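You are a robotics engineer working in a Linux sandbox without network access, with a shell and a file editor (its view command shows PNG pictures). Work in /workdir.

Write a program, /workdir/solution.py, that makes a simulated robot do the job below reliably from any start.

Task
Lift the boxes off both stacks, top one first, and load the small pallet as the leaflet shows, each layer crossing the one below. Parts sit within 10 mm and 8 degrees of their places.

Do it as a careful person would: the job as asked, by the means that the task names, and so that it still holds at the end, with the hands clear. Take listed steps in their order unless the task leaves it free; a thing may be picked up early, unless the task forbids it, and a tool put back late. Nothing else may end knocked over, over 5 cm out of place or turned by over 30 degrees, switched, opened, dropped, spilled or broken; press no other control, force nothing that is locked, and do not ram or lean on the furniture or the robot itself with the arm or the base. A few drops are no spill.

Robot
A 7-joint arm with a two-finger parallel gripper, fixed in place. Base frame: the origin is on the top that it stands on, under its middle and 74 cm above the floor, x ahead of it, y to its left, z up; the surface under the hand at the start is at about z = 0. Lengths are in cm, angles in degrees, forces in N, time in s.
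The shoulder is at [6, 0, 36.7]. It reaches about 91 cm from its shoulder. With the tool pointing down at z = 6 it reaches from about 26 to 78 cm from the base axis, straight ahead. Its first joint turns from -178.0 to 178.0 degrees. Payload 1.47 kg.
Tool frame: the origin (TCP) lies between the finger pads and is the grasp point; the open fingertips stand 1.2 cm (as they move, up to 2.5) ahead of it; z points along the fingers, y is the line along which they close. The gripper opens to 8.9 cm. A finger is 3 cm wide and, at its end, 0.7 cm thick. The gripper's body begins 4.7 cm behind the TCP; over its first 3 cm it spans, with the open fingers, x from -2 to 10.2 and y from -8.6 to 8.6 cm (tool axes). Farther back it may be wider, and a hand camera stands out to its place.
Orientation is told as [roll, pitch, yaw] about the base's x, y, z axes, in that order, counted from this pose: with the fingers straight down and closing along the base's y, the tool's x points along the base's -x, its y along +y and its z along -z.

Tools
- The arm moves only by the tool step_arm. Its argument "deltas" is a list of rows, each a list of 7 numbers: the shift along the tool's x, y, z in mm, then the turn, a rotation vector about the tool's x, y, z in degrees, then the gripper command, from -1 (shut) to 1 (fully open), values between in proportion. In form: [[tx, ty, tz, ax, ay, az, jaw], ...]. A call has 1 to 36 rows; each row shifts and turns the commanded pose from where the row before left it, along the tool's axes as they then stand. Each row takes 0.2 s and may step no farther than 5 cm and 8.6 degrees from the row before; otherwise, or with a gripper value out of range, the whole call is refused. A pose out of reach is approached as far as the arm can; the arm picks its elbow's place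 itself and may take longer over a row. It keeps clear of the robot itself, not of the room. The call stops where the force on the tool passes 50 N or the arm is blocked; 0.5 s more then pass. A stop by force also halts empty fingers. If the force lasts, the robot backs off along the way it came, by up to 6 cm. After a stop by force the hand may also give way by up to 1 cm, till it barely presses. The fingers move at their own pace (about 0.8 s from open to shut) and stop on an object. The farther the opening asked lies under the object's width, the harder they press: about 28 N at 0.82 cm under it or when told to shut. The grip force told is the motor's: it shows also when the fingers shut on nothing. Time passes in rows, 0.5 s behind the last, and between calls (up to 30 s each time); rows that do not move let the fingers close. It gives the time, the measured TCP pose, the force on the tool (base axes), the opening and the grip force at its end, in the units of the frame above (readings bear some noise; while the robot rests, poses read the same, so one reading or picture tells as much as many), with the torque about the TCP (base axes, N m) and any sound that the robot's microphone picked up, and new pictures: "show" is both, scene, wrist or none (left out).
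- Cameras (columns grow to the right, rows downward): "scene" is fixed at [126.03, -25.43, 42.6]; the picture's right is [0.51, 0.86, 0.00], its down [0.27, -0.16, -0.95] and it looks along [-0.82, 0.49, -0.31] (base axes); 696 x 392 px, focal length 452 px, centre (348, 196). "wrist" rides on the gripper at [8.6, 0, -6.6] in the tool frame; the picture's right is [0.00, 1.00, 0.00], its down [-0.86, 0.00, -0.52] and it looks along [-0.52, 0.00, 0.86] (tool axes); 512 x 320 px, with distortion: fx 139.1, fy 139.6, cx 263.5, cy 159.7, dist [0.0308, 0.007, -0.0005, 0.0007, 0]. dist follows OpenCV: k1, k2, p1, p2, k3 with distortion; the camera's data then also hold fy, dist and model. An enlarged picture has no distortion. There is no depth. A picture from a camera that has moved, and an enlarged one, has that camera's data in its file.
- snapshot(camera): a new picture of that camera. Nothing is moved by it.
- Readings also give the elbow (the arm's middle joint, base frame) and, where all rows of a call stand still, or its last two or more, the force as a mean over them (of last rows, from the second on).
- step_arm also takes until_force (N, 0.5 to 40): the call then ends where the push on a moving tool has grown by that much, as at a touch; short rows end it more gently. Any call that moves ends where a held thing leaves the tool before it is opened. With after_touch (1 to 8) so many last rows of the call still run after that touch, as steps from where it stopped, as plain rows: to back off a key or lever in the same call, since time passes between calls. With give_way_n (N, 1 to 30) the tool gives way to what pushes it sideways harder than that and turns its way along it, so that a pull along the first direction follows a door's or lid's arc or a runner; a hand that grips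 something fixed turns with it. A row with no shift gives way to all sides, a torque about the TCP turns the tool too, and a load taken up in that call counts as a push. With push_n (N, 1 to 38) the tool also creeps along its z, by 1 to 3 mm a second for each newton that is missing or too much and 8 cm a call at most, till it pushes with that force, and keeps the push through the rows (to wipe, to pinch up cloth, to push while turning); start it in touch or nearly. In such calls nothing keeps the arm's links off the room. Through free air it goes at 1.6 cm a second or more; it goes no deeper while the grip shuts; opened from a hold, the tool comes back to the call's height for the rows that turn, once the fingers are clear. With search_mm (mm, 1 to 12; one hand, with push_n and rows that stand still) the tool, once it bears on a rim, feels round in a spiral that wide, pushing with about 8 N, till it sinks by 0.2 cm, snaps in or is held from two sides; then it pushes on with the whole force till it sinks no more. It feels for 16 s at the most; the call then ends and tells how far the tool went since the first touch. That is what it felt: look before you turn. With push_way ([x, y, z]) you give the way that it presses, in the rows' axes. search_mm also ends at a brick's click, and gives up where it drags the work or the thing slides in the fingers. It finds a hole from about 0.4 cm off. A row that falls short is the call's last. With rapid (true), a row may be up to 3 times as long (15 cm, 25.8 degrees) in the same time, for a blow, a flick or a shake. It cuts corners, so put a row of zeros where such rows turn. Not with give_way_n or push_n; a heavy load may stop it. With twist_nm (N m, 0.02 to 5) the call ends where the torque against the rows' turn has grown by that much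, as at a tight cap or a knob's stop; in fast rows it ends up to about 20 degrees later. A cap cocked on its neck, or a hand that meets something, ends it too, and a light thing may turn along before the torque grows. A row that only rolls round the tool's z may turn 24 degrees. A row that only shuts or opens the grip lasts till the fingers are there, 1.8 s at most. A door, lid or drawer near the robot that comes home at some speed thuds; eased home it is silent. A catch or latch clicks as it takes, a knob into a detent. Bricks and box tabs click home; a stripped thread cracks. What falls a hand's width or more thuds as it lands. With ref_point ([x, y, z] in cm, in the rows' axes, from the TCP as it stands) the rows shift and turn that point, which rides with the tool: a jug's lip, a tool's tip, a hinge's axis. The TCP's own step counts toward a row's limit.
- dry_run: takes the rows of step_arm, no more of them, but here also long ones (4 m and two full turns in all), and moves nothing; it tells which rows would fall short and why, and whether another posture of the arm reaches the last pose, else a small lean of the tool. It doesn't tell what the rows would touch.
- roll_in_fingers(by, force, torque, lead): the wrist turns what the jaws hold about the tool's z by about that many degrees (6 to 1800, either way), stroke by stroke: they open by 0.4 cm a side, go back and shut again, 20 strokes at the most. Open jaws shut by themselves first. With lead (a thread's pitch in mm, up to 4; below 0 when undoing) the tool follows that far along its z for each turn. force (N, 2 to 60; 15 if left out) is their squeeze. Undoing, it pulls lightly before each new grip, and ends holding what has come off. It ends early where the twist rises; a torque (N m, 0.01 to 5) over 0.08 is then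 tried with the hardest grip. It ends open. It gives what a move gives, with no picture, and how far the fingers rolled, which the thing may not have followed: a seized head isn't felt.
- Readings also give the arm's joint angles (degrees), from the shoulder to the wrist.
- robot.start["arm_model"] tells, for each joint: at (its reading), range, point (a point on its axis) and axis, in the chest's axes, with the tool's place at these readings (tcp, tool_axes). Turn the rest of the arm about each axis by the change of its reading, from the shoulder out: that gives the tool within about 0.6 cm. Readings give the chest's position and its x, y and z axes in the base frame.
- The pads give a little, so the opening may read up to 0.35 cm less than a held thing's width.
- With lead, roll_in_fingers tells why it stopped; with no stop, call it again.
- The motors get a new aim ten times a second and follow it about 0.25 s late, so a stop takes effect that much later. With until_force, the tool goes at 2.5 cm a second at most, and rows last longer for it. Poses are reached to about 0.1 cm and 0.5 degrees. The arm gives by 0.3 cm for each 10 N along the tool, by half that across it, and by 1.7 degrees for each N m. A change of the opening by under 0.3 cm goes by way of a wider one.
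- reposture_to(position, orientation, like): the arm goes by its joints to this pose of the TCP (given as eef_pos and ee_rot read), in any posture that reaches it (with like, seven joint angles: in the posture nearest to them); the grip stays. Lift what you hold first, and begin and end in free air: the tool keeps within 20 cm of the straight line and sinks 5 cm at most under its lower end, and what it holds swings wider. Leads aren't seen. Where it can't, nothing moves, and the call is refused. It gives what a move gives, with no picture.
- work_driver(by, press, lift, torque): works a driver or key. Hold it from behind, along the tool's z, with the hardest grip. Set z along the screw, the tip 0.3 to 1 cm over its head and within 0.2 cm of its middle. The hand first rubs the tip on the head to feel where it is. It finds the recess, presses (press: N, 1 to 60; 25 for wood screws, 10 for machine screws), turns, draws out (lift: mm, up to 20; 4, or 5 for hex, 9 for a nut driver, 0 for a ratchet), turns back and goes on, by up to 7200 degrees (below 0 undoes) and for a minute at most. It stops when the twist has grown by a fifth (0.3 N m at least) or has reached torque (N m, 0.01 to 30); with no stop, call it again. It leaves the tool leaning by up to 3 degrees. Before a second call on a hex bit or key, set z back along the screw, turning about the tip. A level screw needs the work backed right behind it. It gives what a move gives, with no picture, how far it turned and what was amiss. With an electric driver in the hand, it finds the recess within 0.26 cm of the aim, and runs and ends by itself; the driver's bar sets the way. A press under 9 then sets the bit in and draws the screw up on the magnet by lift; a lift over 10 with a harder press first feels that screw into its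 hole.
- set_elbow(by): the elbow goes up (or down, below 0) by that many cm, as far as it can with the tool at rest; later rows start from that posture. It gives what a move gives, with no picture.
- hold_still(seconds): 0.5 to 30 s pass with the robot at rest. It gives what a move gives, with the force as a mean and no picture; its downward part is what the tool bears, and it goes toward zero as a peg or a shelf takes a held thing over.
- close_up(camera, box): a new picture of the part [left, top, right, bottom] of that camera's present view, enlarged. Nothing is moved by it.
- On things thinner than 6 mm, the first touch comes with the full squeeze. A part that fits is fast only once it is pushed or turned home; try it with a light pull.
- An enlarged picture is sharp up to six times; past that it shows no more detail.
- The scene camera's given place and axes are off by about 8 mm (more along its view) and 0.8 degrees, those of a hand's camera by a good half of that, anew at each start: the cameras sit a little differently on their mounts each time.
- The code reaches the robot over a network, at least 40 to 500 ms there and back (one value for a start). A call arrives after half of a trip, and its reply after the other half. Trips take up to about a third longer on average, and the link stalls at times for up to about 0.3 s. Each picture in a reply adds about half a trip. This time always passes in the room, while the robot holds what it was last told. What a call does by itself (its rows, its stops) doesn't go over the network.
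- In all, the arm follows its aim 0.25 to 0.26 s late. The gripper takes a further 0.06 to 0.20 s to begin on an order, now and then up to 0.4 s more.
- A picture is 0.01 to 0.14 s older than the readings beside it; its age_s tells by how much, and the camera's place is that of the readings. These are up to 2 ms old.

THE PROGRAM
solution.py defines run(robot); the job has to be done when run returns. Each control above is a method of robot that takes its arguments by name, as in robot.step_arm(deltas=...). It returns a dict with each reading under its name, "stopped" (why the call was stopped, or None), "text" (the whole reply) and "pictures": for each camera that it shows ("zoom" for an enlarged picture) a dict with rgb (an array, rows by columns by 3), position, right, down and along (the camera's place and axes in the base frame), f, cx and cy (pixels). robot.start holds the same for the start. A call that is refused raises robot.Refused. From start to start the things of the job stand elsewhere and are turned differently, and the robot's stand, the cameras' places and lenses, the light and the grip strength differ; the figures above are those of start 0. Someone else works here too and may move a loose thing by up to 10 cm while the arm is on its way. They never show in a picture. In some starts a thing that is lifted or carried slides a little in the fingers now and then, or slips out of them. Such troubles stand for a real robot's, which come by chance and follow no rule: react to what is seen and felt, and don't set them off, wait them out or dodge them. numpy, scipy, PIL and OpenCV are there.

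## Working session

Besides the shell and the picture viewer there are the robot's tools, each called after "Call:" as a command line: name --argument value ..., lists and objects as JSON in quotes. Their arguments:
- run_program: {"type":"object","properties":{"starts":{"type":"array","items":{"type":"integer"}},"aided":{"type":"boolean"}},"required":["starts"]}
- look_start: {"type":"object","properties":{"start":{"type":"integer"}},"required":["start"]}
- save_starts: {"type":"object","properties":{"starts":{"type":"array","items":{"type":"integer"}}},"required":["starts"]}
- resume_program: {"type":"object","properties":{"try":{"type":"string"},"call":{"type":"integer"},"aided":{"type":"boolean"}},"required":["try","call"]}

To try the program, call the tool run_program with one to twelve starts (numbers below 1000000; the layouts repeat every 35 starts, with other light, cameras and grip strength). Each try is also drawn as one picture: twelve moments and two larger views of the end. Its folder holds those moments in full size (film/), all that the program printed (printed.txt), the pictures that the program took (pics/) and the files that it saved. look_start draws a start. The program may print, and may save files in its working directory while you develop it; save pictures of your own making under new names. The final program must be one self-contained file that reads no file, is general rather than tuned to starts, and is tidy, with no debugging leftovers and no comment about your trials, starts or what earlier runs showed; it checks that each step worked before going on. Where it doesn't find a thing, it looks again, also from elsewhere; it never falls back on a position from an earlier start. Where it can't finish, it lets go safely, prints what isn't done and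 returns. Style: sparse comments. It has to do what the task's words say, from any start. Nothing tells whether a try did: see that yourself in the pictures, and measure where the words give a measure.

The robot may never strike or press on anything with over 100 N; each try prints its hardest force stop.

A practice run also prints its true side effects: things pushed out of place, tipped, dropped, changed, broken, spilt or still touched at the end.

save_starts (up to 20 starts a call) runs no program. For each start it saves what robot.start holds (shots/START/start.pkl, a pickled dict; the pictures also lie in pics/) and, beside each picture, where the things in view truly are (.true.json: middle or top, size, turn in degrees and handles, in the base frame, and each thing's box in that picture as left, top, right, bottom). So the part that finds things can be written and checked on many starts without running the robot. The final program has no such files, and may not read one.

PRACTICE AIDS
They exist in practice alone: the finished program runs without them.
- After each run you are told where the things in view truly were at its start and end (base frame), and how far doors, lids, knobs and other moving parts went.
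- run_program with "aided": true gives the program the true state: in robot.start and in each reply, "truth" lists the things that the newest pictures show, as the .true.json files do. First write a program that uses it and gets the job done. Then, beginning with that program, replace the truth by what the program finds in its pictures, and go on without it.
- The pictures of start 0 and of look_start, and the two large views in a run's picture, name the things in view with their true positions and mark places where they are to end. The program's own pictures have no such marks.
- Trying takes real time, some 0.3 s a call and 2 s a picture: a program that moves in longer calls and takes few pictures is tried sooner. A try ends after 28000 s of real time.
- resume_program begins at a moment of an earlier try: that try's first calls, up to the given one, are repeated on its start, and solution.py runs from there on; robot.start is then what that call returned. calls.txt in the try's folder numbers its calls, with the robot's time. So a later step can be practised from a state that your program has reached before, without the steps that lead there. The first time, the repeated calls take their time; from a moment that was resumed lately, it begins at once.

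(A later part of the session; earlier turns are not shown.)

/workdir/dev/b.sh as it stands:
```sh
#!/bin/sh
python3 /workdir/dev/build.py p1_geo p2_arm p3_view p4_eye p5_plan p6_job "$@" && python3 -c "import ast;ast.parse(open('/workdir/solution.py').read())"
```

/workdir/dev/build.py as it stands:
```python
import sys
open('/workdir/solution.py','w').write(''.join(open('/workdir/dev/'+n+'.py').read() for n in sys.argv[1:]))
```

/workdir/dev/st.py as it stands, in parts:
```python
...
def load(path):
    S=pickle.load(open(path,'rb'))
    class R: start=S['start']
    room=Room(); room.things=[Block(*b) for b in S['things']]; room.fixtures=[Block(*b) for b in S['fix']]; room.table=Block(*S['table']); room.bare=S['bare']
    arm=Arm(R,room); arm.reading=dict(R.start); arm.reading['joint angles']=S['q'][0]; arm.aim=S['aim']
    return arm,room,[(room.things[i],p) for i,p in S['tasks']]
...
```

Call:
run_program --starts '[321,326,328,339,315,316,317,318,319,322]'

```text
start 321: the program ran to its end; ended at 518 s after 303 calls; force stops 0; side effects: none; picture: runs/030_start321/film.png
truly, at the start (base frame, cm): wide flat box middle [32.6, 12.4, 16.9], turned -26.0 degrees; brown gearbox box middle [28.5, 14.6, 12.0], turned 63.0 degrees; brown gearbox box middle [36.8, 10.3, 12.0], turned 62.0 degrees; brown gearbox box middle [73.8, -3.6, 12.0], turned -71.0 degrees; brown gearbox box middle [86.8, 14.2, 12.0], turned -84.0 degrees; white coupling box middle [28.5, 14.8, 7.2], turned 63.0 degrees; white coupling box middle [36.9, 10.5, 7.2], turned 63.0 degrees; white coupling box middle [74.0, -3.8, 7.2], turned -72.0 degrees; white coupling box middle [86.7, 14.3, 7.2], turned -85.0 degrees; green filter box middle [28.4, 14.6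, 2.4], turned 62.0 degrees; green filter box middle [36.9, 10.1, 2.4], turned 62.0 degrees; green filter box middle [74.0, -3.8, 2.4], turned -71.0 degrees; green filter box middle [86.8, 14.5, 2.4], turned -83.0 degrees; small pallet middle [57.0, 7.0, 1.6], turned 0.0 degrees
truly, at the end (base frame, cm): wide flat box middle [57.0, 7.1, 5.6], turned -1.0 degrees; brown gearbox box middle [54.1, 13.7, 10.4], turned 0.0 degrees; brown gearbox box middle [60.0, 0.3, 10.4], turned 0.0 degrees; brown gearbox box middle [63.7, 10.0, 10.4], turned -90.0 degrees; brown gearbox box middle [50.3, 3.9, 10.4], turned -90.0 degrees; white coupling box middle [59.7, 13.7, 15.2], turned 0.0 degrees; white coupling box middle [54.1, 0.3, 15.2], turned 0.0 degrees; white coupling box middle [63.7, 4.0, 15.2], turned -90.0 degrees; white coupling box middle [50.2, 10.2, 15.2], turned -90.0 degrees; green filter box middle [54.1, 13.8, 20.0], turned 0.0 degrees; green filter box middle [60.1, 0.4, 20.0], turned 0.0 degrees; green filter box middle [63.7, 10.0, 20.0], turned -90.0 degrees; green filter box middle [50.2, 4.0, 20.0], turned -90.0 degrees; small pallet middle [57.0, 6.8, 1.6], turned 0.0 degrees

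start 326: the program ran to its end; ended at 788 s after 408 calls; force stops 0; side effects: none; picture: runs/030_start326/film.png
truly, at the start (base frame, cm): wide flat box middle [27.8, -6.3, 16.9], turned -63.0 degrees; brown gearbox box middle [25.8, -2.1, 12.0], turned 26.0 degrees; brown gearbox box middle [29.9, -10.5, 12.0], turned 25.0 degrees; brown gearbox box middle [51.0, -44.7, 12.0], turned 17.0 degrees; brown gearbox box middle [69.7, -53.7, 12.0], turned -152.0 degrees; white coupling box middle [25.9, -1.9, 7.2], turned 27.0 degrees; white coupling box middle [30.1, -10.4, 7.2], turned 26.0 degrees; white coupling box middle [51.2, -44.5, 7.2], turned 17.0 degrees; white coupling box middle [69.8, -53.6, 7.2], turned -153.0 degrees; green filter box middle [29.8, -10.7, 2.4], turned 25.0 degrees; green filter box middle [51.3, -44.6, 2.4], turned 17.0 degrees; green filter box middle [70.1, -53.5, 2.4], turned -151.0 degrees; pallet load leaflet middle [74.7, -13.7, 13.3], turned -35.0 degrees; small pallet middle [38.2, -28.3, 1.6], turned -45.0 degrees
truly, at the end (base frame, cm): wide flat box middle [38.0, -28.5, 5.6], turned -45.0 degrees; brown gearbox box middle [40.6, -21.0, 10.4], turned -45.0 degrees; brown gearbox box middle [45.1, -30.9, 10.4], turned 45.0 degrees; brown gearbox box middle [35.6, -35.2, 10.4], turned -45.0 degrees; brown gearbox box middle [31.5, -25.5, 10.4], turned -135.0 degrees; white coupling box middle [31.0, -30.5, 15.2], turned -44.0 degrees; white coupling box middle [45.1, -25.7, 15.2], turned -45.0 degrees; white coupling box middle [40.9, -35.1, 15.2], turned 45.0 degrees; white coupling box middle [35.8, -21.3, 15.2], turned -135.0 degrees; green filter box middle [31.2, -25.6, 20.0],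 turned -135.0 degrees; green filter box middle [35.6, -35.1, 20.0], turned -45.0 degrees; green filter box middle [40.9, -21.4, 20.0], turned -45.0 degrees; green filter box middle [45.2, -30.8, 20.0], turned -135.0 degrees; small pallet middle [38.1, -28.4, 1.6], turned -45.0 degrees

start 328: the program ran to its end; ended at 627 s after 301 calls; force stops 0; side effects: none; picture: runs/030_start328/film.png
truly, at the start (base frame, cm): wide flat box middle [29.6, -6.3, 16.9], turned 47.0 degrees; brown gearbox box middle [26.3, -9.6, 12.0], turned 136.0 degrees; brown gearbox box middle [32.9, -3.0, 12.0], turned 135.0 degrees; brown gearbox box middle [66.9, 23.6, 12.0], turned -104.0 degrees; brown gearbox box middle [76.8, 38.0, 12.0], turned 15.0 degrees; white coupling box middle [26.1, -9.6, 7.2], turned 136.0 degrees; white coupling box middle [32.7, -2.8, 7.2], turned 136.0 degrees; white coupling box middle [66.9, 23.3, 7.2], turned -104.0 degrees; white coupling box middle [76.7, 37.9, 7.2], turned 15.0 degrees; green filter box middle [26.3, -9.7, 2.4], turned 135.0 degrees; green filter box middle [33.1, -2.9, 2.4], turned 135.0 degrees; green filter box middle [66.8, 23.3, 2.4], turned -104.0 degrees; green filter box middle [76.5, 37.9, 2.4], turned 16.0 degrees
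truly, at the end (base frame, cm): wide flat box middle [42.5, 17.0, 5.6], turned 45.0 degrees; brown gearbox box middle [35.5, 19.4, 10.4], turned -135.0 degrees; brown gearbox box middle [45.1, 24.0, 10.4], turned 135.0 degrees; brown gearbox box middle [49.5, 14.2, 10.4], turned -135.0 degrees; brown gearbox box middle [40.0, 9.9, 10.4], turned -45.0 degrees; white coupling box middle [40.0, 24.0, 15.2], turned 45.0 degrees; white coupling box middle [49.3, 19.7, 15.2], turned 135.0 degrees; white coupling box middle [45.4, 10.1, 15.2], turned -135.0 degrees; green filter box middle [45.0, 24.0, 20.0], turned 135.0 degrees; green filter box middle [39.9, 10.1, 20.0], turned 135.0 degrees; green filter box middle [49.7, 14.5, 20.0], turned -135.0 degrees; green filter box middle [35.7, 19.5, 20.0], turned 45.0 degrees; small pallet middle [42.5, 16.9, 1.6], turned 45.0 degrees

start 339: the program ran to its end; ended at 1112 s after 539 calls; force stops 0; side effects: rs brown2 on the floor; picture: runs/030_start339/film.png
truly, at the start (base frame, cm): wide flat box middle [4.5, -39.6, 16.9], turned -15.0 degrees; brown gearbox box middle [0.0, -38.2, 12.0], turned 74.0 degrees; brown gearbox box middle [9.0, -40.8, 12.0], turned 73.0 degrees; brown gearbox box middle [45.6, -24.5, 12.0], turned -85.0 degrees; brown gearbox box middle [62.4, -34.3, 12.0], turned -70.0 degrees; white coupling box middle [0.0, -38.0, 7.2], turned 74.0 degrees; white coupling box middle [9.1, -40.7, 7.2], turned 74.0 degrees; white coupling box middle [45.7, -24.7, 7.2], turned -86.0 degrees; white coupling box middle [62.3, -34.2, 7.2], turned -70.0 degrees; green filter box middle [-0.1, -38.2, 2.4], turned 73.0 degrees; green filter box middle [9.1, -41.0, 2.4], turned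 73.0 degrees; green filter box middle [45.6, -24.7, 2.4], turned -85.0 degrees; green filter box middle [62.3, -33.9, 2.4], turned -69.0 degrees
truly, at the end (base frame, cm): wide flat box middle [25.4, -28.1, 5.6], turned 89.0 degrees; brown gearbox box middle [30.0, -34.8, 10.5], turned 180.0 degrees; brown gearbox box middle [20.3, -31.3, 10.5], turned 90.0 degrees; brown gearbox box middle [33.6, -25.2, 10.5], turned -89.0 degrees; white coupling box middle [0.0, -38.1, 7.2], turned 73.0 degrees; white coupling box middle [8.9, -40.6, 7.2], turned 74.0 degrees; white coupling box middle [62.3, -34.2, 7.2], turned -70.0 degrees; green filter box middle [0.0, -38.3, 2.4], turned 72.0 degrees; green filter box middle [8.9, -41.0, 2.4], turned 73.0 degrees; green filter box middle [54.0, -6.9, 2.4], turned -98.0 degrees; green filter box middle [62.3, -33.9, 2.4], turned -69.0 degrees
Stopped: a brown box was not found. Not done: loading the brown, white, green boxes.

start 315: the program ran to its end; ended at 658 s after 364 calls; force stops 0; side effects: none; picture: runs/030_start315/film.png
truly, at the start (base frame, cm): wide flat box middle [27.3, 15.8, 16.9], turned 35.0 degrees; brown gearbox box middle [23.4, 13.3, 12.0], turned 124.0 degrees; brown gearbox box middle [31.2, 18.4, 12.0], turned 123.0 degrees; brown gearbox box middle [68.8, 12.8, 12.0], turned -101.0 degrees; brown gearbox box middle [82.6, 10.6, 12.0], turned -98.0 degrees; white coupling box middle [23.2, 13.4, 7.2], turned 124.0 degrees; white coupling box middle [31.1, 18.6, 7.2], turned 124.0 degrees; white coupling box middle [68.9, 12.5, 7.2], turned -101.0 degrees; white coupling box middle [82.6, 10.8, 7.2], turned -99.0 degrees; green filter box middle [23.3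, 13.2, 2.4], turned 123.0 degrees; green filter box middle [31.4, 18.4, 2.4], turned 123.0 degrees; green filter box middle [68.8, 12.5, 2.4], turned -100.0 degrees; green filter box middle [82.7, 11.0, 2.4], turned -97.0 degrees; small pallet middle [52.0, 12.0, 1.6], turned 0.0 degrees
truly, at the end (base frame, cm): wide flat box middle [52.1, 12.3, 5.6], turned -1.0 degrees; brown gearbox box middle [49.3, 18.7, 10.4], turned 0.0 degrees; brown gearbox box middle [55.1, 5.2, 10.4], turned 0.0 degrees; brown gearbox box middle [45.4, 9.0, 10.4], turned -91.0 degrees; brown gearbox box middle [59.0, 15.1, 10.4], turned -90.0 degrees; white coupling box middle [49.3, 5.3, 15.2], turned -1.0 degrees; white coupling box middle [55.4, 18.7, 15.2], turned 180.0 degrees; white coupling box middle [58.9, 8.9, 15.2], turned -91.0 degrees; white coupling box middle [45.5, 15.2, 15.2], turned -90.0 degrees; green filter box middle [55.2, 5.2, 20.0], turned -1.0 degrees; green filter box middle [45.4, 9.0, 20.0], turned 90.0 degrees; green filter box middle [49.1, 18.9, 20.0], turned 179.0 degrees; green filter box middle [59.0, 15.1, 20.0], turned -90.0 degrees; small pallet middle [52.0, 12.0, 1.6], turned 0.0 degrees

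start 316: the program ran to its end; ended at 529 s after 331 calls; force stops 0; side effects: none; picture: runs/030_start316/film.png
truly, at the start (base frame, cm): wide flat box middle [7.4, -38.3, 16.9], turned -3.0 degrees; brown gearbox box middle [2.8, -37.9, 12.0], turned 86.0 degrees; brown gearbox box middle [12.1, -38.6, 12.0], turned 85.0 degrees; brown gearbox box middle [56.1, -22.4, 12.0], turned -43.0 degrees; brown gearbox box middle [53.5, -40.5, 12.0], turned -61.0 degrees; white coupling box middle [2.7, -37.7, 7.2], turned 86.0 degrees; white coupling box middle [12.1, -38.4, 7.2], turned 86.0 degrees; white coupling box middle [56.4, -22.5, 7.2], turned -43.0 degrees; white coupling box middle [53.3, -40.4, 7.2], turned -62.0 degrees; green filter box middle [2.7, -37.9, 2.4], turned 85.0 degrees; green filter box middle [12.2, -38.8, 2.4], turned 85.0 degrees; green filter box middle [56.3, -22.6, 2.4], turned -43.0 degrees; green filter box middle [53.3, -40.2, 2.4], turned -60.0 degrees; small pallet middle [32.0, -28.0, 1.6], turned 0.0 degrees
truly, at the end (base frame, cm): wide flat box middle [31.8, -28.2, 5.6], turned 90.0 degrees; brown gearbox box middle [34.9, -34.9, 10.4], turned 180.0 degrees; brown gearbox box middle [25.2, -31.3, 10.4], turned 90.0 degrees; brown gearbox box middle [38.8, -25.2, 10.4], turned -90.0 degrees; brown gearbox box middle [28.8, -21.5, 10.4], turned 0.0 degrees; white coupling box middle [28.9, -35.0, 15.2], turned 180.0 degrees; white coupling box middle [25.2, -25.0, 15.2], turned 90.0 degrees; white coupling box middle [38.7, -31.0, 15.2], turned -90.0 degrees; white coupling box middle [34.8, -21.4, 15.2], turned 0.0 degrees; green filter box middle [34.9, -34.9, 20.0], turned -180.0 degrees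; green filter box middle [25.3, -31.1, 20.0], turned 90.0 degrees; green filter box middle [38.8, -25.1, 20.0], turned -90.0 degrees; green filter box middle [28.7, -21.4, 20.0], turned 0.0 degrees; small pallet middle [32.0, -28.2, 1.6], turned 0.0 degrees

start 317: the program ran to its end; ended at 708 s after 338 calls; force stops 0; side effects: none; picture: runs/030_start317/film.png
truly, at the start (base frame, cm): wide flat box middle [74.8, -15.8, 16.9], turned 178.0 degrees; brown gearbox box middle [79.5, -16.1, 12.0], turned -93.0 degrees; brown gearbox box middle [70.1, -15.6, 12.0], turned -94.0 degrees; brown gearbox box middle [32.0, -17.9, 12.0], turned 83.0 degrees; brown gearbox box middle [28.9, 0.4, 12.0], turned -7.0 degrees; white coupling box middle [79.5, -16.3, 7.2], turned -93.0 degrees; white coupling box middle [70.1, -15.8, 7.2], turned -93.0 degrees; white coupling box middle [31.9, -17.6, 7.2], turned 83.0 degrees; white coupling box middle [28.7, 0.3, 7.2], turned -7.0 degrees; green filter box middle [79.5, -16.1, 2.4], turned -94.0 degrees; green filter box middle [70.0, -15.4, 2.4], turned -95.0 degrees; green filter box middle [31.9, -17.6, 2.4], turned 83.0 degrees; green filter box middle [28.5, 0.4, 2.4], turned -6.0 degrees; small pallet middle [48.0, -12.0, 1.6], turned -180.0 degrees; pallet load leaflet middle [30.6, -48.0, 13.3], turned 173.0 degrees
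truly, at the end (base frame, cm): wide flat box middle [48.0, -12.2, 5.6], turned -180.0 degrees; brown gearbox box middle [54.7, -8.8, 10.4], turned -90.0 degrees; brown gearbox box middle [44.8, -5.3, 10.4], turned 0.0 degrees; brown gearbox box middle [41.2, -15.1, 10.4], turned 90.0 degrees; brown gearbox box middle [50.7, -18.7, 10.4], turned -180.0 degrees; white coupling box middle [41.1, -9.0, 15.2], turned -90.0 degrees; white coupling box middle [45.1, -18.7, 15.2], turned -179.0 degrees; white coupling box middle [54.6, -15.0, 15.2], turned 90.0 degrees; white coupling box middle [51.0, -5.3, 15.2], turned 180.0 degrees; green filter box middle [54.7, -8.9, 20.0], turned -90.0 degrees; green filter box middle [44.8, -5.3, 20.0], turned 0.0 degrees; green filter box middle [41.1, -14.9, 20.0], turned 90.0 degrees; green filter box middle [50.8, -18.7, 20.0], turned 180.0 degrees; small pallet middle [48.0, -11.9, 1.6], turned 180.0 degrees

start 318: the program ran to its end; ended at 566 s after 330 calls; force stops 0; side effects: none; picture: runs/030_start318/film.png
truly, at the start (base frame, cm): wide flat box middle [5.7, -30.8, 16.9], turned 17.0 degrees; brown gearbox box middle [1.2, -32.0, 12.0], turned 106.0 degrees; brown gearbox box middle [10.2, -29.5, 12.0], turned 105.0 degrees; brown gearbox box middle [52.1, -29.4, 12.0], turned -35.0 degrees; brown gearbox box middle [68.0, -23.6, 12.0], turned 97.0 degrees; white coupling box middle [1.0, -31.9, 7.2], turned 106.0 degrees; white coupling box middle [10.1, -29.3, 7.2], turned 106.0 degrees; white coupling box middle [52.4, -29.4, 7.2], turned -35.0 degrees; white coupling box middle [68.1, -23.7, 7.2], turned 96.0 degrees; green filter box middle [1.1, -32.0, 2.4], turned 105.0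 degrees; green filter box middle [10.4, -29.6, 2.4], turned 105.0 degrees; green filter box middle [52.3, -29.5, 2.4], turned -35.0 degrees; green filter box middle [68.0, -24.0, 2.4], turned 98.0 degrees; pallet load leaflet middle [45.9, -1.6, 13.3], turned 9.0 degrees; small pallet middle [32.0, -28.0, 1.6], turned 0.0 degrees
truly, at the end (base frame, cm): wide flat box middle [31.9, -28.1, 5.6], turned 89.0 degrees; brown gearbox box middle [29.2, -21.5, 10.4], turned -180.0 degrees; brown gearbox box middle [35.0, -34.9, 10.4], turned -180.0 degrees; brown gearbox box middle [25.3, -31.1, 10.4], turned -90.0 degrees; brown gearbox box middle [38.8, -25.1, 10.4], turned 90.0 degrees; white coupling box middle [25.4, -24.9, 15.2], turned 90.0 degrees; white coupling box middle [28.9, -34.9, 15.2], turned 180.0 degrees; white coupling box middle [35.0, -21.4, 15.2], turned 0.0 degrees; white coupling box middle [38.9, -31.0, 15.2], turned 90.0 degrees; green filter box middle [35.2, -34.9, 20.0], turned -180.0 degrees; green filter box middle [29.0, -21.6, 20.0], turned -180.0 degrees; green filter box middle [25.4, -31.2, 20.0], turned -90.0 degrees; green filter box middle [38.9, -25.0, 20.0], turned 90.0 degrees; small pallet middle [32.0, -28.1, 1.6], turned 0.0 degrees

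start 319: the program ran to its end; ended at 511 s after 304 calls; force stops 0; side effects: none; picture: runs/030_start319/film.png
truly, at the start (base frame, cm): wide flat box middle [27.9, -23.1, 16.9], turned 67.0 degrees; brown gearbox box middle [25.9, -27.3, 12.0], turned 156.0 degrees; brown gearbox box middle [29.8, -18.8, 12.0], turned 155.0 degrees; brown gearbox box middle [54.7, 23.6, 12.0], turned -178.0 degrees; brown gearbox box middle [68.2, 33.7, 12.0], turned 116.0 degrees; white coupling box middle [25.7, -27.3, 7.2], turned 156.0 degrees; white coupling box middle [29.6, -18.7, 7.2], turned 156.0 degrees; white coupling box middle [54.5, 23.4, 7.2], turned -178.0 degrees; white coupling box middle [68.3, 33.6, 7.2], turned 115.0 degrees; green filter box middle [25.9, -27.4, 2.4], turned 155.0 degrees; green filter box middle [30.0, -18.7, 2.4], turned 155.0 degrees; green filter box middle [54.4, 23.5, 2.4], turned -178.0 degrees; green filter box middle [68.3, 33.4, 2.4], turned 117.0 degrees
truly, at the end (base frame, cm): wide flat box middle [42.5, 2.9, 5.6], turned 135.0 degrees; brown gearbox box middle [49.4, 0.4, 10.4], turned -135.0 degrees; brown gearbox box middle [35.5, 5.5, 10.4], turned -135.0 degrees; brown gearbox box middle [40.0, -4.3, 10.4], turned 135.0 degrees; brown gearbox box middle [45.0, 9.7, 10.4], turned 135.0 degrees; white coupling box middle [49.4, 5.3, 15.2], turned 135.0 degrees; white coupling box middle [35.5, 0.1, 15.2], turned 135.0 degrees; white coupling box middle [39.9, 9.9, 15.2], turned -135.0 degrees; white coupling box middle [45.0, -4.0, 15.2], turned 45.0 degrees; green filter box middle [49.4, 0.3, 20.0], turned -135.0 degrees; green filter box middle [35.5, 5.4, 20.0], turned -135.0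 degrees; green filter box middle [39.8, -4.2, 20.0], turned 135.0 degrees; green filter box middle [45.0, 9.7, 20.0], turned 135.0 degrees; small pallet middle [42.5, 2.8, 1.6], turned 45.0 degrees

start 322: the program ran to its end; ended at 626 s after 358 calls; force stops 0; side effects: none; picture: runs/030_start322/film.png
truly, at the start (base frame, cm): wide flat box middle [23.0, -16.5, 16.9], turned 39.0 degrees; brown gearbox box middle [19.3, -19.4, 12.0], turned 129.0 degrees; brown gearbox box middle [26.7, -13.6, 12.0], turned 127.0 degrees; brown gearbox box middle [40.4, 28.3, 12.0], turned 60.0 degrees; brown gearbox box middle [55.6, 35.6, 12.0], turned -62.0 degrees; white coupling box middle [19.2, -19.3, 7.2], turned 129.0 degrees; white coupling box middle [26.6, -13.4, 7.2], turned 128.0 degrees; white coupling box middle [40.4, 28.6, 7.2], turned 60.0 degrees; white coupling box middle [55.4, 35.7, 7.2], turned -63.0 degrees; green filter box middle [19.3, -19.4, 2.4], turned 128.0 degrees; green filter box middle [26.9, -13.6, 2.4], turned 127.0 degrees; green filter box middle [40.5, 28.6, 2.4], turned 60.0 degrees; green filter box middle [55.4, 35.9, 2.4], turned -61.0 degrees
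truly, at the end (base frame, cm): wide flat box middle [31.6, 6.4, 5.6], turned 134.0 degrees; brown gearbox box middle [25.1, 8.8, 10.4], turned -135.0 degrees; brown gearbox box middle [38.9, 3.6, 10.4], turned -135.0 degrees; brown gearbox box middle [34.6, 13.3, 10.4], turned -45.0 degrees; brown gearbox box middle [29.6, -0.7, 10.4], turned -45.0 degrees; white coupling box middle [34.5, -0.8, 15.2], turned -135.0 degrees; white coupling box middle [29.3, 13.1, 15.2], turned -135.0 degrees; white coupling box middle [39.0, 9.0, 15.2], turned -45.0 degrees; white coupling box middle [25.0, 3.8, 15.2], turned -45.0 degrees; green filter box middle [24.9, 8.7, 20.0], turned -135.0 degrees; green filter box middle [29.4, -0.7, 20.0], turned 135.0 degrees; green filter box middle [38.9, 3.7, 20.0], turned 45.0 degrees; green filter box middle [34.5, 13.5, 20.0], turned -45.0 degrees; small pallet middle [31.9, 6.3, 1.6], turned 45.0 degrees
```

View /workdir/runs/030_start339/film.png

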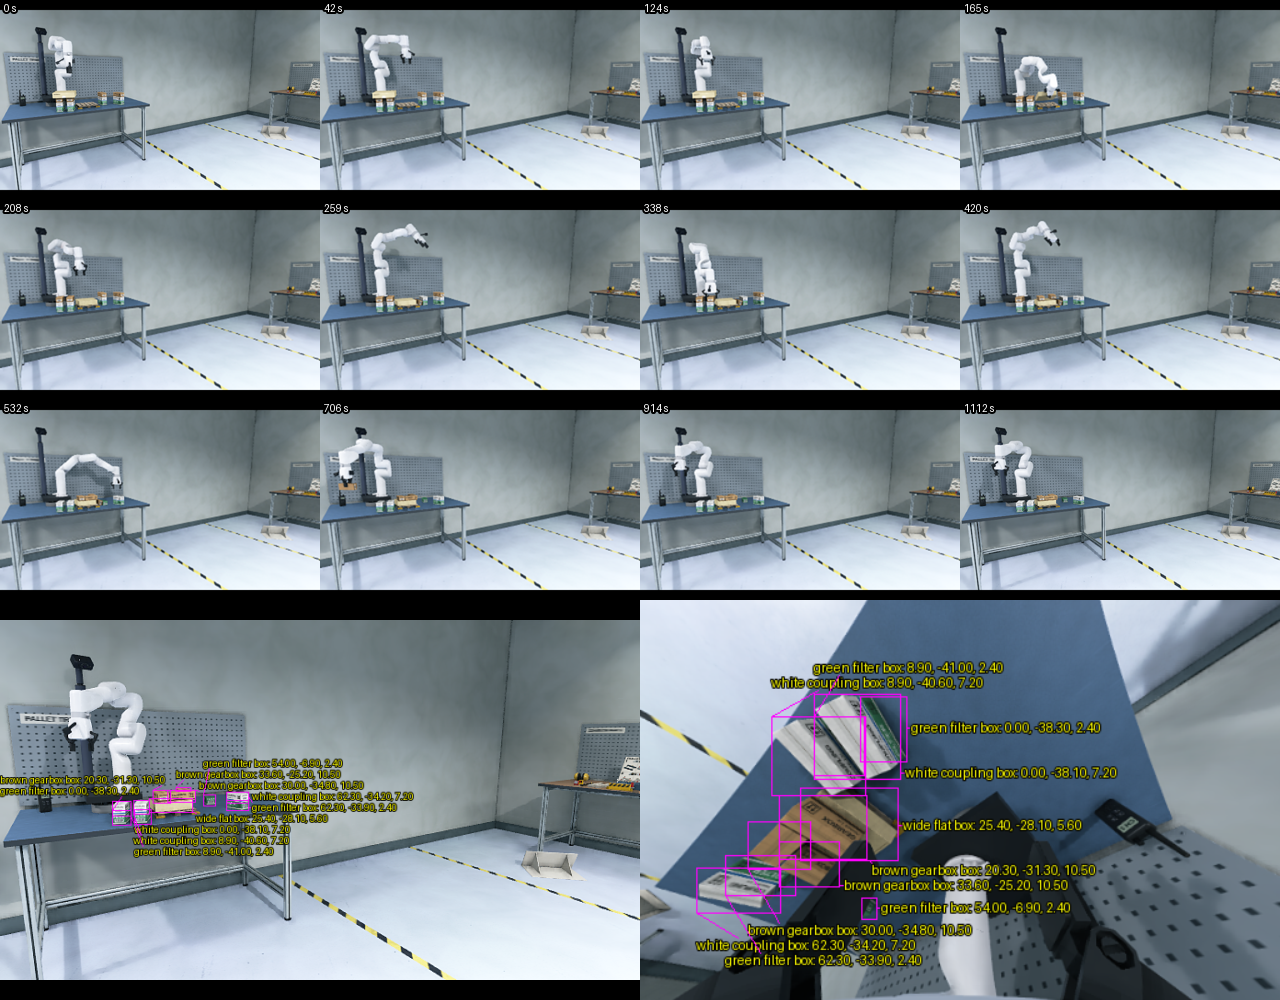

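```bash
cd /workdir/runs/030_start339; ls; ls pics | wc -l; head -c 1500 calls.txt; echo; grep -nE "stopped|thud|left" calls.txt | cut -c1-260 | head -20
```

```text
calls.txt
film
film.png
pics
printed.txt
solution.py
346
1 2.6 s reposture_to
2 2.7 s close_up
3 15.3 s reposture_to
4 15.4 s close_up
5 18.4 s reposture_to
6 18.6 s close_up
7 22.0 s reposture_to
8 22.1 s close_up
9 25.7 s reposture_to
10 25.8 s close_up
11 28.9 s reposture_to
12 29.0 s close_up
13 42.3 s reposture_to
14 42.4 s close_up
15 44.1 s reposture_to
16 44.2 s close_up
17 62.2 s reposture_to
18 62.3 s close_up
19 64.8 s reposture_to
20 64.9 s close_up
21 85.6 s reposture_to
22 85.7 s close_up
23 88.8 s reposture_to
24 88.9 s close_up
25 111.6 s reposture_to
26 111.7 s close_up
27 114.8 s reposture_to
28 114.9 s close_up
29 124.1 s reposture_to
30 124.2 s close_up
31 125.5 s reposture_to
32 125.6 s close_up
33 132.7 s reposture_to
34 134.6 s reposture_to
35 134.7 s close_up
36 136.8 s reposture_to
37 136.9 s close_up
38 139.0 s reposture_to
39 139.1 s close_up
40 140.3 s reposture_to
41 140.4 s close_up
42 143.6 s step_arm
43 145.2 s reposture_to
44 146.9 s reposture_to
45 148.5 s step_arm
46 150.1 s step_arm
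47 150.2 s close_up
48 153.0 s step_arm
49 154.9 s step_arm
50 156.5 s step_arm
51 158.9 s step_arm
52 159.0 s close_up
53 163.2 s step_arm
54 163.4 s close_up
55 165.2 s step_arm
56 168.2 s step_arm
57 169.7 s step_arm
58 171.9 s step_arm
59 175.3 s step_arm
60 177.3 s step_arm
61 179.2 s step_arm
62 181.7 s reposture_to
63 181.8 s close_up
64 184.1 s reposture_to
65 186.1 s reposture_to
66 186.2 s close_up
67 190.3 s reposture_to
68 192.3 s step_arm
69 194.7 s step_arm
70 196.7 s step_arm
71 198.5 s step_arm
72 200.
```

```bash
cd /workdir; cp solution.py tmp/solution_run030.py; sh dev/b.sh x_dev
```

```text
(no output)
```

Call:
run_program --starts '[339]' --aided true

```text
start 339: the program ran to its end; ended at 556 s after 327 calls; force stops 0; side effects: none; picture: runs/031_start339/film.png
truly, at the start (base frame, cm): wide flat box middle [4.5, -39.6, 16.9], turned -15.0 degrees; brown gearbox box middle [0.0, -38.2, 12.0], turned 74.0 degrees; brown gearbox box middle [9.0, -40.8, 12.0], turned 73.0 degrees; brown gearbox box middle [45.6, -24.5, 12.0], turned -85.0 degrees; brown gearbox box middle [62.4, -34.3, 12.0], turned -70.0 degrees; white coupling box middle [0.0, -38.0, 7.2], turned 74.0 degrees; white coupling box middle [9.1, -40.7, 7.2], turned 74.0 degrees; white coupling box middle [45.7, -24.7, 7.2], turned -86.0 degrees; white coupling box middle [62.3, -34.2, 7.2], turned -70.0 degrees; green filter box middle [-0.1, -38.2, 2.4], turned 73.0 degrees; green filter box middle [9.1, -41.0, 2.4], turned 73.0 degrees; green filter box middle [45.6, -24.7, 2.4], turned -85.0 degrees; green filter box middle [62.3, -33.9, 2.4], turned -69.0 degrees
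truly, at the end (base frame, cm): wide flat box middle [27.0, -27.6, 5.6], turned 90.0 degrees; brown gearbox box middle [23.7, -21.3, 10.4], turned 180.0 degrees; brown gearbox box middle [20.3, -31.2, 10.4], turned 90.0 degrees; brown gearbox box middle [33.9, -24.9, 10.4], turned -90.0 degrees; brown gearbox box middle [30.1, -34.7, 10.4], turned 0.0 degrees; white coupling box middle [30.0, -21.4, 15.2], turned -180.0 degrees; white coupling box middle [24.0, -34.7, 15.2], turned -180.0 degrees; white coupling box middle [33.8, -31.3, 15.2], turned -90.0 degrees; white coupling box middle [20.2, -25.2, 15.2], turned -90.0 degrees; green filter box middle [30.2, -34.8, 20.0], turned 180.0 degrees; green filter box middle [20.2, -31.2, 20.0], turned 90.0 degrees; green filter box middle [33.6, -25.0, 20.0], turned -90.0 degrees; green filter box middle [23.8, -21.2, 20.0], turned 0.0 degrees; small pallet middle [27.0, -28.1, 1.6], turned 0.0 degrees
```

```bash
cd /workdir/runs/030_start339; ls pics | head -4; cat pics/$(ls pics | grep json | sed -n 30p) | head -c 600; echo; python3 - <<'EOF'
import json,glob,re
calls=[l.split() for l in open('calls.txt')]
J=sorted(glob.glob('pics/*zoom*.json')); it=iter(J); out=[]; seq=''
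for n,t,_,name in calls:
    if name=='close_up':
        f=next(it); j=json.load(open(f)); p=j['position']
        if 165<float(t)<800: out.append('%s|%s t%.0f %s (%.0f,%.0f,%.0f)'%(n,f[5:8],float(t),seq,*p))
        seq=''
    else: seq+=name[0]
print('; '.join(out))
EOF
grep -E "!!|stop:| push |VERDICT|wide plan|carry_carton|confirm<check wide" /workdir/runs/031_start339/log.txt | cut -c1-190 | head -24
```

```text
000_scene.json
000_scene.png
000_wrist.json
000_wrist.png
{"position": [4.35, -39.07, 56.67], "right": [-0.9993, 0.0375, -0.0013], "down": [0.0357, 0.9601, 0.2772], "along": [0.0116, 0.277, -0.9608], "f": 146.2, "cx": 261.7, "cy": 159.4, "age_s": 0.022}
63|077 t182 sssssssr (37,-30,43); 66|081 t186 rr (26,-38,43); 74|090 t204 rsssssr (37,-29,43); 77|094 t208 rr (26,-38,43); 79|096 t210 r (4,-39,57); 81|098 t214 r (15,-40,43); 83|100 t215 r (3,-41,44); 86|106 t218 rr (6,-39,43); 88|108 t219 r (-6,-37,43); 91|112 t224 rs (46,-33,28); 97|119 t232 sssss (46,-33,24); 102|124 t241 sssr (43,-24,43); 105|128 t245 rr (34,-34,43); 108|131 t250 rr (43,-14,43); 110|133 t252 r (46,-30,43); 112|135 t254 r (26,-36,43); 114|137 t257 r (30,-28,40); 117|141 t261 rr (38,-29,42); 119|144 t276 r (54,-15,33); 121|146 t278 r (53,-29,34); 123|148 t281 r (34,-37,34); 125|150 t284 r (37,-28,32); 127|152 t285 r (45,-28,34); 130|156 t305 rs (6,-49,28); 140|167 t322 ssssssssr (15,-40,43); 142|169 t324 r (3,-41,43); 145|172 t334 rs (7,-49,28); 151|179 t343 sssss (7,-49,29); 153|181 t345 s (20,-40,29); 160|189 t357 ssssss (20,-40,27); 163|192 t367 rs (65,-42,28); 169|199 t376 sssss (65,-42,25); 171|201 t379 s (34,-34,24); 178|208 t388 ssssss (34,-33,27); 181|212 t398 rs (-2,-45,28); 192|226 t416 sssssssrrr (6,-39,43); 194|228 t417 r (-6,-37,43); 197|232 t422 rr (36,-28,43); 200|235 t426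 rr (25,-37,43); 203|238 t434 rs (-2,-44,29); 209|245 t444 sssss (-2,-44,28); 211|247 t448 s (37,-35,28); 218|254 t460 ssssss (37,-35,26); 221|258 t476 rs (46,-33,24); 224|261 t493 rs (47,-33,24); 230|268 t502 sssss (47,-33,21); 232|270 t505 s (70,-15,21); 239|277 t517 ssssss (70,-16,18); 248|287 t550 srsssssr (51,-17,34); 250|289 t552 r (45,-27,34); 253|293 t569 rs (49,-32,19); 260|300 t581 sssssr (51,-18,34); 262|302 t583 r (45,-28,34); 265|305 t597 rs (50,-36,16); 272|313 t608 sssssr (52,-18,34); 274|315 t610 r (46,-28,34); 277|318 t626 rs (50,-27,21); 284|326 t638 sssssr (52,-18,34); 286|328 t640 r (46,-28,34); 289|331 t656 rs (52,-32,18); 295|338 t665 sssss (51,-32,20); 297|340 t667 s (53,-15,20); 304|347 t678 ssssss (53,-15,17); 321|365 t725 srsssssssssssssr (-17,-50,34); 323|367 t727 r (-33,-54,33); 325|369 t728 r (-40,-34,33); 327|371 t730 r (-26,-34,33); 329|373 t732 r (-28,-42,33); 344|389 t784 rssssssssssssr (-17,-50,37); 346|391 t786 r (-33,-54,37); 348|393 t789 r (-40,-35,37); 350|395 t791 r (-26,-34,37); 352|397 t792 r (-28,-42,37)
107     confirm<check wide pic [14, 15] sup 0.97 moved [-0.09 -0.1   0.  ] [0. 0. 0.] | err 0.13 [-0.06  0.11  0.  ] yaw 0.1 tilt 0/0
132    wide plan depth 1.6 tilt 24 skew 0 heading 90 [-120.   38.  -31.  110.   63.  125.  -69.]
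170     confirm<check wide pic [23, 24] sup 0.97 moved [0.39 0.05 0.  ] [ 0.  0. -0.] | err 0.06 [-0.06 -0.03  0.  ] yaw -0.1 tilt 0/0
186 carry_carton brown [ 45.54 -24.45  12.  ] o0 R0 p-0 -> [ 33.74 -24.96] q [-30   8  -1 127   0  45  54]
187     confirm<carry_carton brown pic [30] sup 0.94 moved [0.19 0.03 0.  ] [ 0.  0. -0.] | err 0.26 [-0.1   0.24  0.  ] yaw -0.3 tilt 0/0
210     confirm<carry_carton brown pic [33] sup 0.89 moved [ 0.26 -0.07  0.  ] [0. 0. 0.] | err 0.20 [0.  0.2 0. ] yaw 0.2 tilt 0/0
212 carry_carton brown [  8.92 -40.82  12.  ] o0 R0 p-0 -> [ 20.24 -31.08] q [-80  -2  -6 139   0  43  21]
213     confirm<carry_carton brown pic [34] sup 0.91 moved [ 0.19 -0.02  0.  ] [ 0.  0. -0.] | err 0.16 [-0.    0.16  0.  ] yaw 0.1 tilt 0/0
238     confirm<carry_carton brown pic [37] sup 0.93 moved [0.08 0.03 0.  ] [0. 0. 0.] | err 0.22 [-0.08  0.2   0.  ] yaw 0.3 tilt 0/0
242 carry_carton brown [ 62.4  -34.28  12.  ] o1.8 R0 p-0 -> [ 30.05 -34.76] q [-30  40  -1  77   0  62  39]
243     confirm<carry_carton brown pic [38] sup 0.99 moved [ 0.04 -0.01  0.  ] [0. 0. 0.] | err 0.06 [-0.    0.06  0.  ] yaw 0.3 tilt 0/0
267     confirm<carry_carton brown pic [41] sup 0.99 moved [ 0.03 -0.03  0.  ] [0. 0. 0.] | err 0.08 [-0.08 -0.03  0.  ] yaw 0.4 tilt 0/0
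270 carry_carton brown [ -0.03 -38.21  12.  ] o-4.5 R0 p-0 -> [ 23.93 -21.27] q [-92   2  -7 134   0  44   6]
270     confirm<carry_carton brown pic [42] sup 0.90 moved [0.2  0.01 0.  ] [ 0.  0. -0.] | err 0.19 [0.   0.19 0.  ] yaw 0.4 tilt 0/0
295     confirm<carry_carton brown pic [45] sup 0.92 moved [0.23 0.05 0.  ] [0. 0. 0.] | err 0.03 [-0.   -0.03  0.  ] yaw 0.2 tilt 0/0
304 carry_carton white [ 45.54 -24.47   7.2 ] o0 R0 p-0 -> [ 33.74 -31.06] q [-31  13  -1 129   0  38  53]
305     confirm<carry_carton white pic [48] sup 0.90 moved [-0.08 -0.12  0.  ] [ 0.  0. -0.] | err 0.17 [-0.04  0.17  0.  ] yaw 0.5 tilt 0/0
326     confirm<carry_carton white pic [51] sup 0.89 moved [-0.06  0.01  0.  ] [0. 0. 0.] | err 0.20 [-0.07  0.19  0.  ] yaw 0.1 tilt 0/0
329 carry_carton white [  8.92 -40.82   7.2 ] o0 R0 p-0 -> [ 23.95 -34.77] q [-82  -2  -4 139   0  43  21]
330     confirm<carry_carton white pic [52] sup 0.93 moved [ 0.27 -0.03  0.  ] [0. 0. 1.] | err 0.15 [-0.07  0.14  0.  ] yaw 0.3 tilt 0/0
356     confirm<carry_carton white pic [55] sup 0.99 moved [-0.05 -0.05  0.  ] [0. 0. 0.] | err 0.10 [-0.   -0.03  0.1 ] yaw 0.2 tilt 0/0
359 carry_carton white [ 62.38 -34.26   7.2 ] o-1.8 R0 p-0 -> [ 20.24 -24.98] q [-48  51  27  64 -22  70  48]
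360     confirm<carry_carton white pic [56] sup 0.91 moved [0.29 0.05 0.  ] [ 0.  0. -1.] | err 0.12 [-0.07  0.1   0.  ] yaw 0.5 tilt 0/0
386     confirm<carry_carton white pic [59] sup 0.98 moved [-0.13  0.09  0.  ] [0. 0. 0.] | err 0.15 [-0.05  0.09  0.1 ] yaw 0.5 tilt 0/0
```

```bash
cd /workdir/runs/030_start339; cat > /workdir/tmp/mont.py <<'EOF'
import sys,glob,cv2,numpy as np
d=sys.argv[1]; ims=[]
for n in sys.argv[3:]:
    im=cv2.imread(glob.glob(f'{d}/pics/{int(n):03d}_zoom*.png')[0]); im=cv2.resize(im,(448,280),interpolation=cv2.INTER_AREA); cv2.putText(im,n,(4,22),0,0.8,(0,255,255),2); ims.append(im)
k=int(sys.argv[2])
while len(ims)%k: ims.append(ims[0]*0)
cv2.imwrite('/workdir/tmp/s.png',np.vstack([np.hstack(ims[i:i+k]) for i in range(0,len(ims),k)]))
EOF
python3 /workdir/tmp/mont.py . 4 77 90 112 119 124 137 152 156 167 172 179 181 189 208 212 226 238 247 254 258
```

```text
(no output)
```

View /workdir/tmp/s.png

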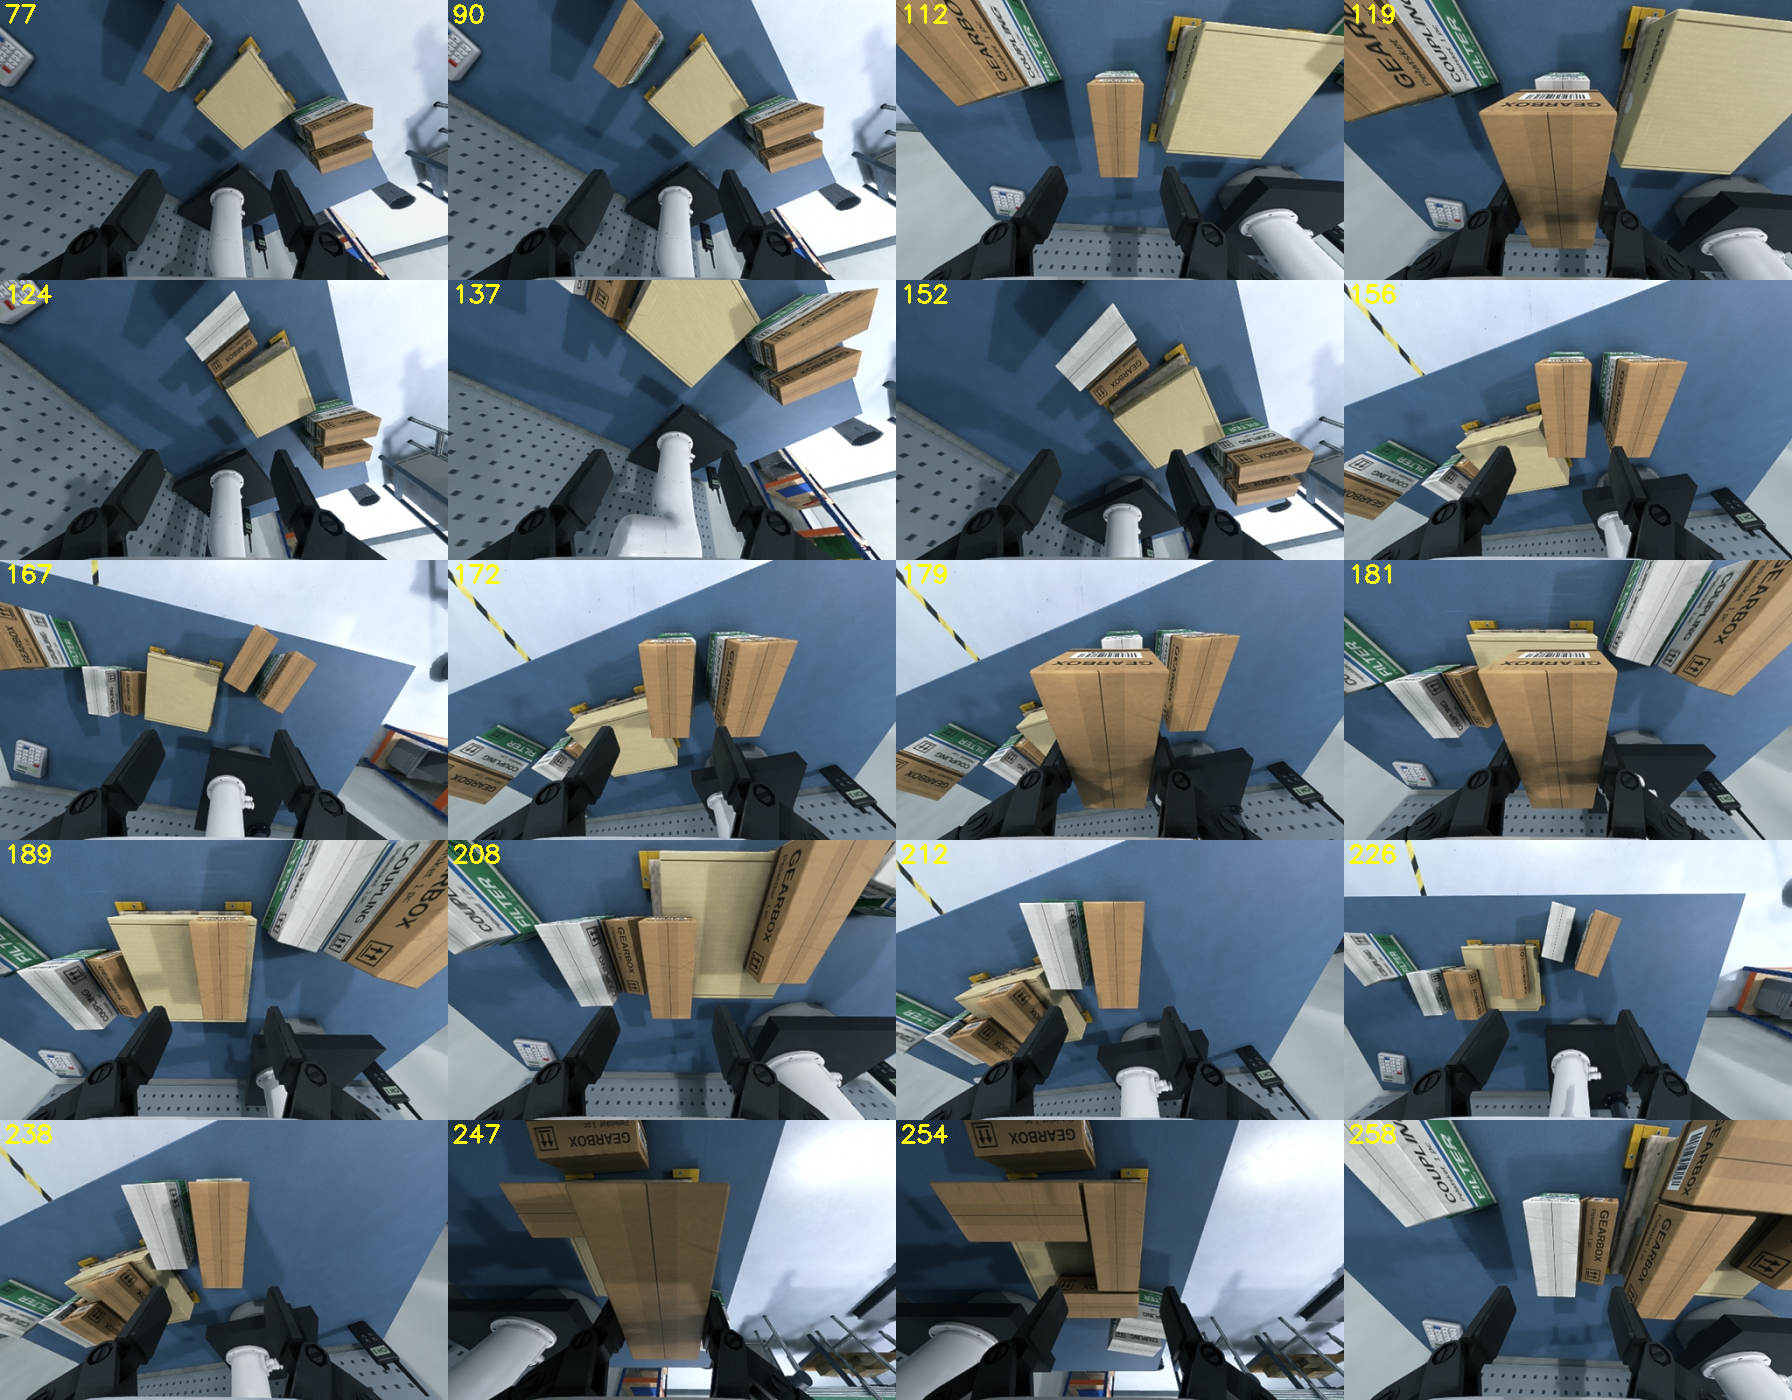

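```bash
cd /workdir/runs/030_start339; python3 /workdir/tmp/mont.py . 4 268 277 287 293 300 313 318 326 331 347 365 371; sed -n '304,345p' calls.txt | awk '{printf "%s:%s%s ", $1,$2,substr($4,1,1)}'; ls film; ls pics | sed -n '1,12p'
```

```text
304:678.5c 305:684.4s 306:686.0r 307:687.2s 308:688.3s 309:691.5s 310:693.2s 311:695.0s 312:697.6s 313:705.6s 314:706.6s 315:714.4s 316:717.8s 317:719.0s 318:721.0s 319:722.2s 320:724.6r 321:724.7c 322:726.9r 323:727.0c 324:728.4r 325:728.5c 326:729.8r 327:729.9c 328:732.0r 329:732.1c 330:753.8r 331:755.0s 332:756.0s 333:759.0s 334:760.0s 335:761.9s 336:763.7s 337:765.6s 338:771.4s 339:776.3s 340:777.5s 341:779.5s 342:781.2s 343:783.9r 344:784.0c 345:786.2r 00_0s.png
01_42s.png
02_124s.png
03_165s.png
04_208s.png
05_259s.png
06_338s.png
07_420s.png
08_532s.png
09_706s.png
10_914s.png
11_1112s.png
000_scene.json
000_scene.png
000_wrist.json
000_wrist.png
002_zoom.json
002_zoom.png
005_zoom.json
005_zoom.png
007_zoom.json
007_zoom.png
010_zoom.json
010_zoom.png
```

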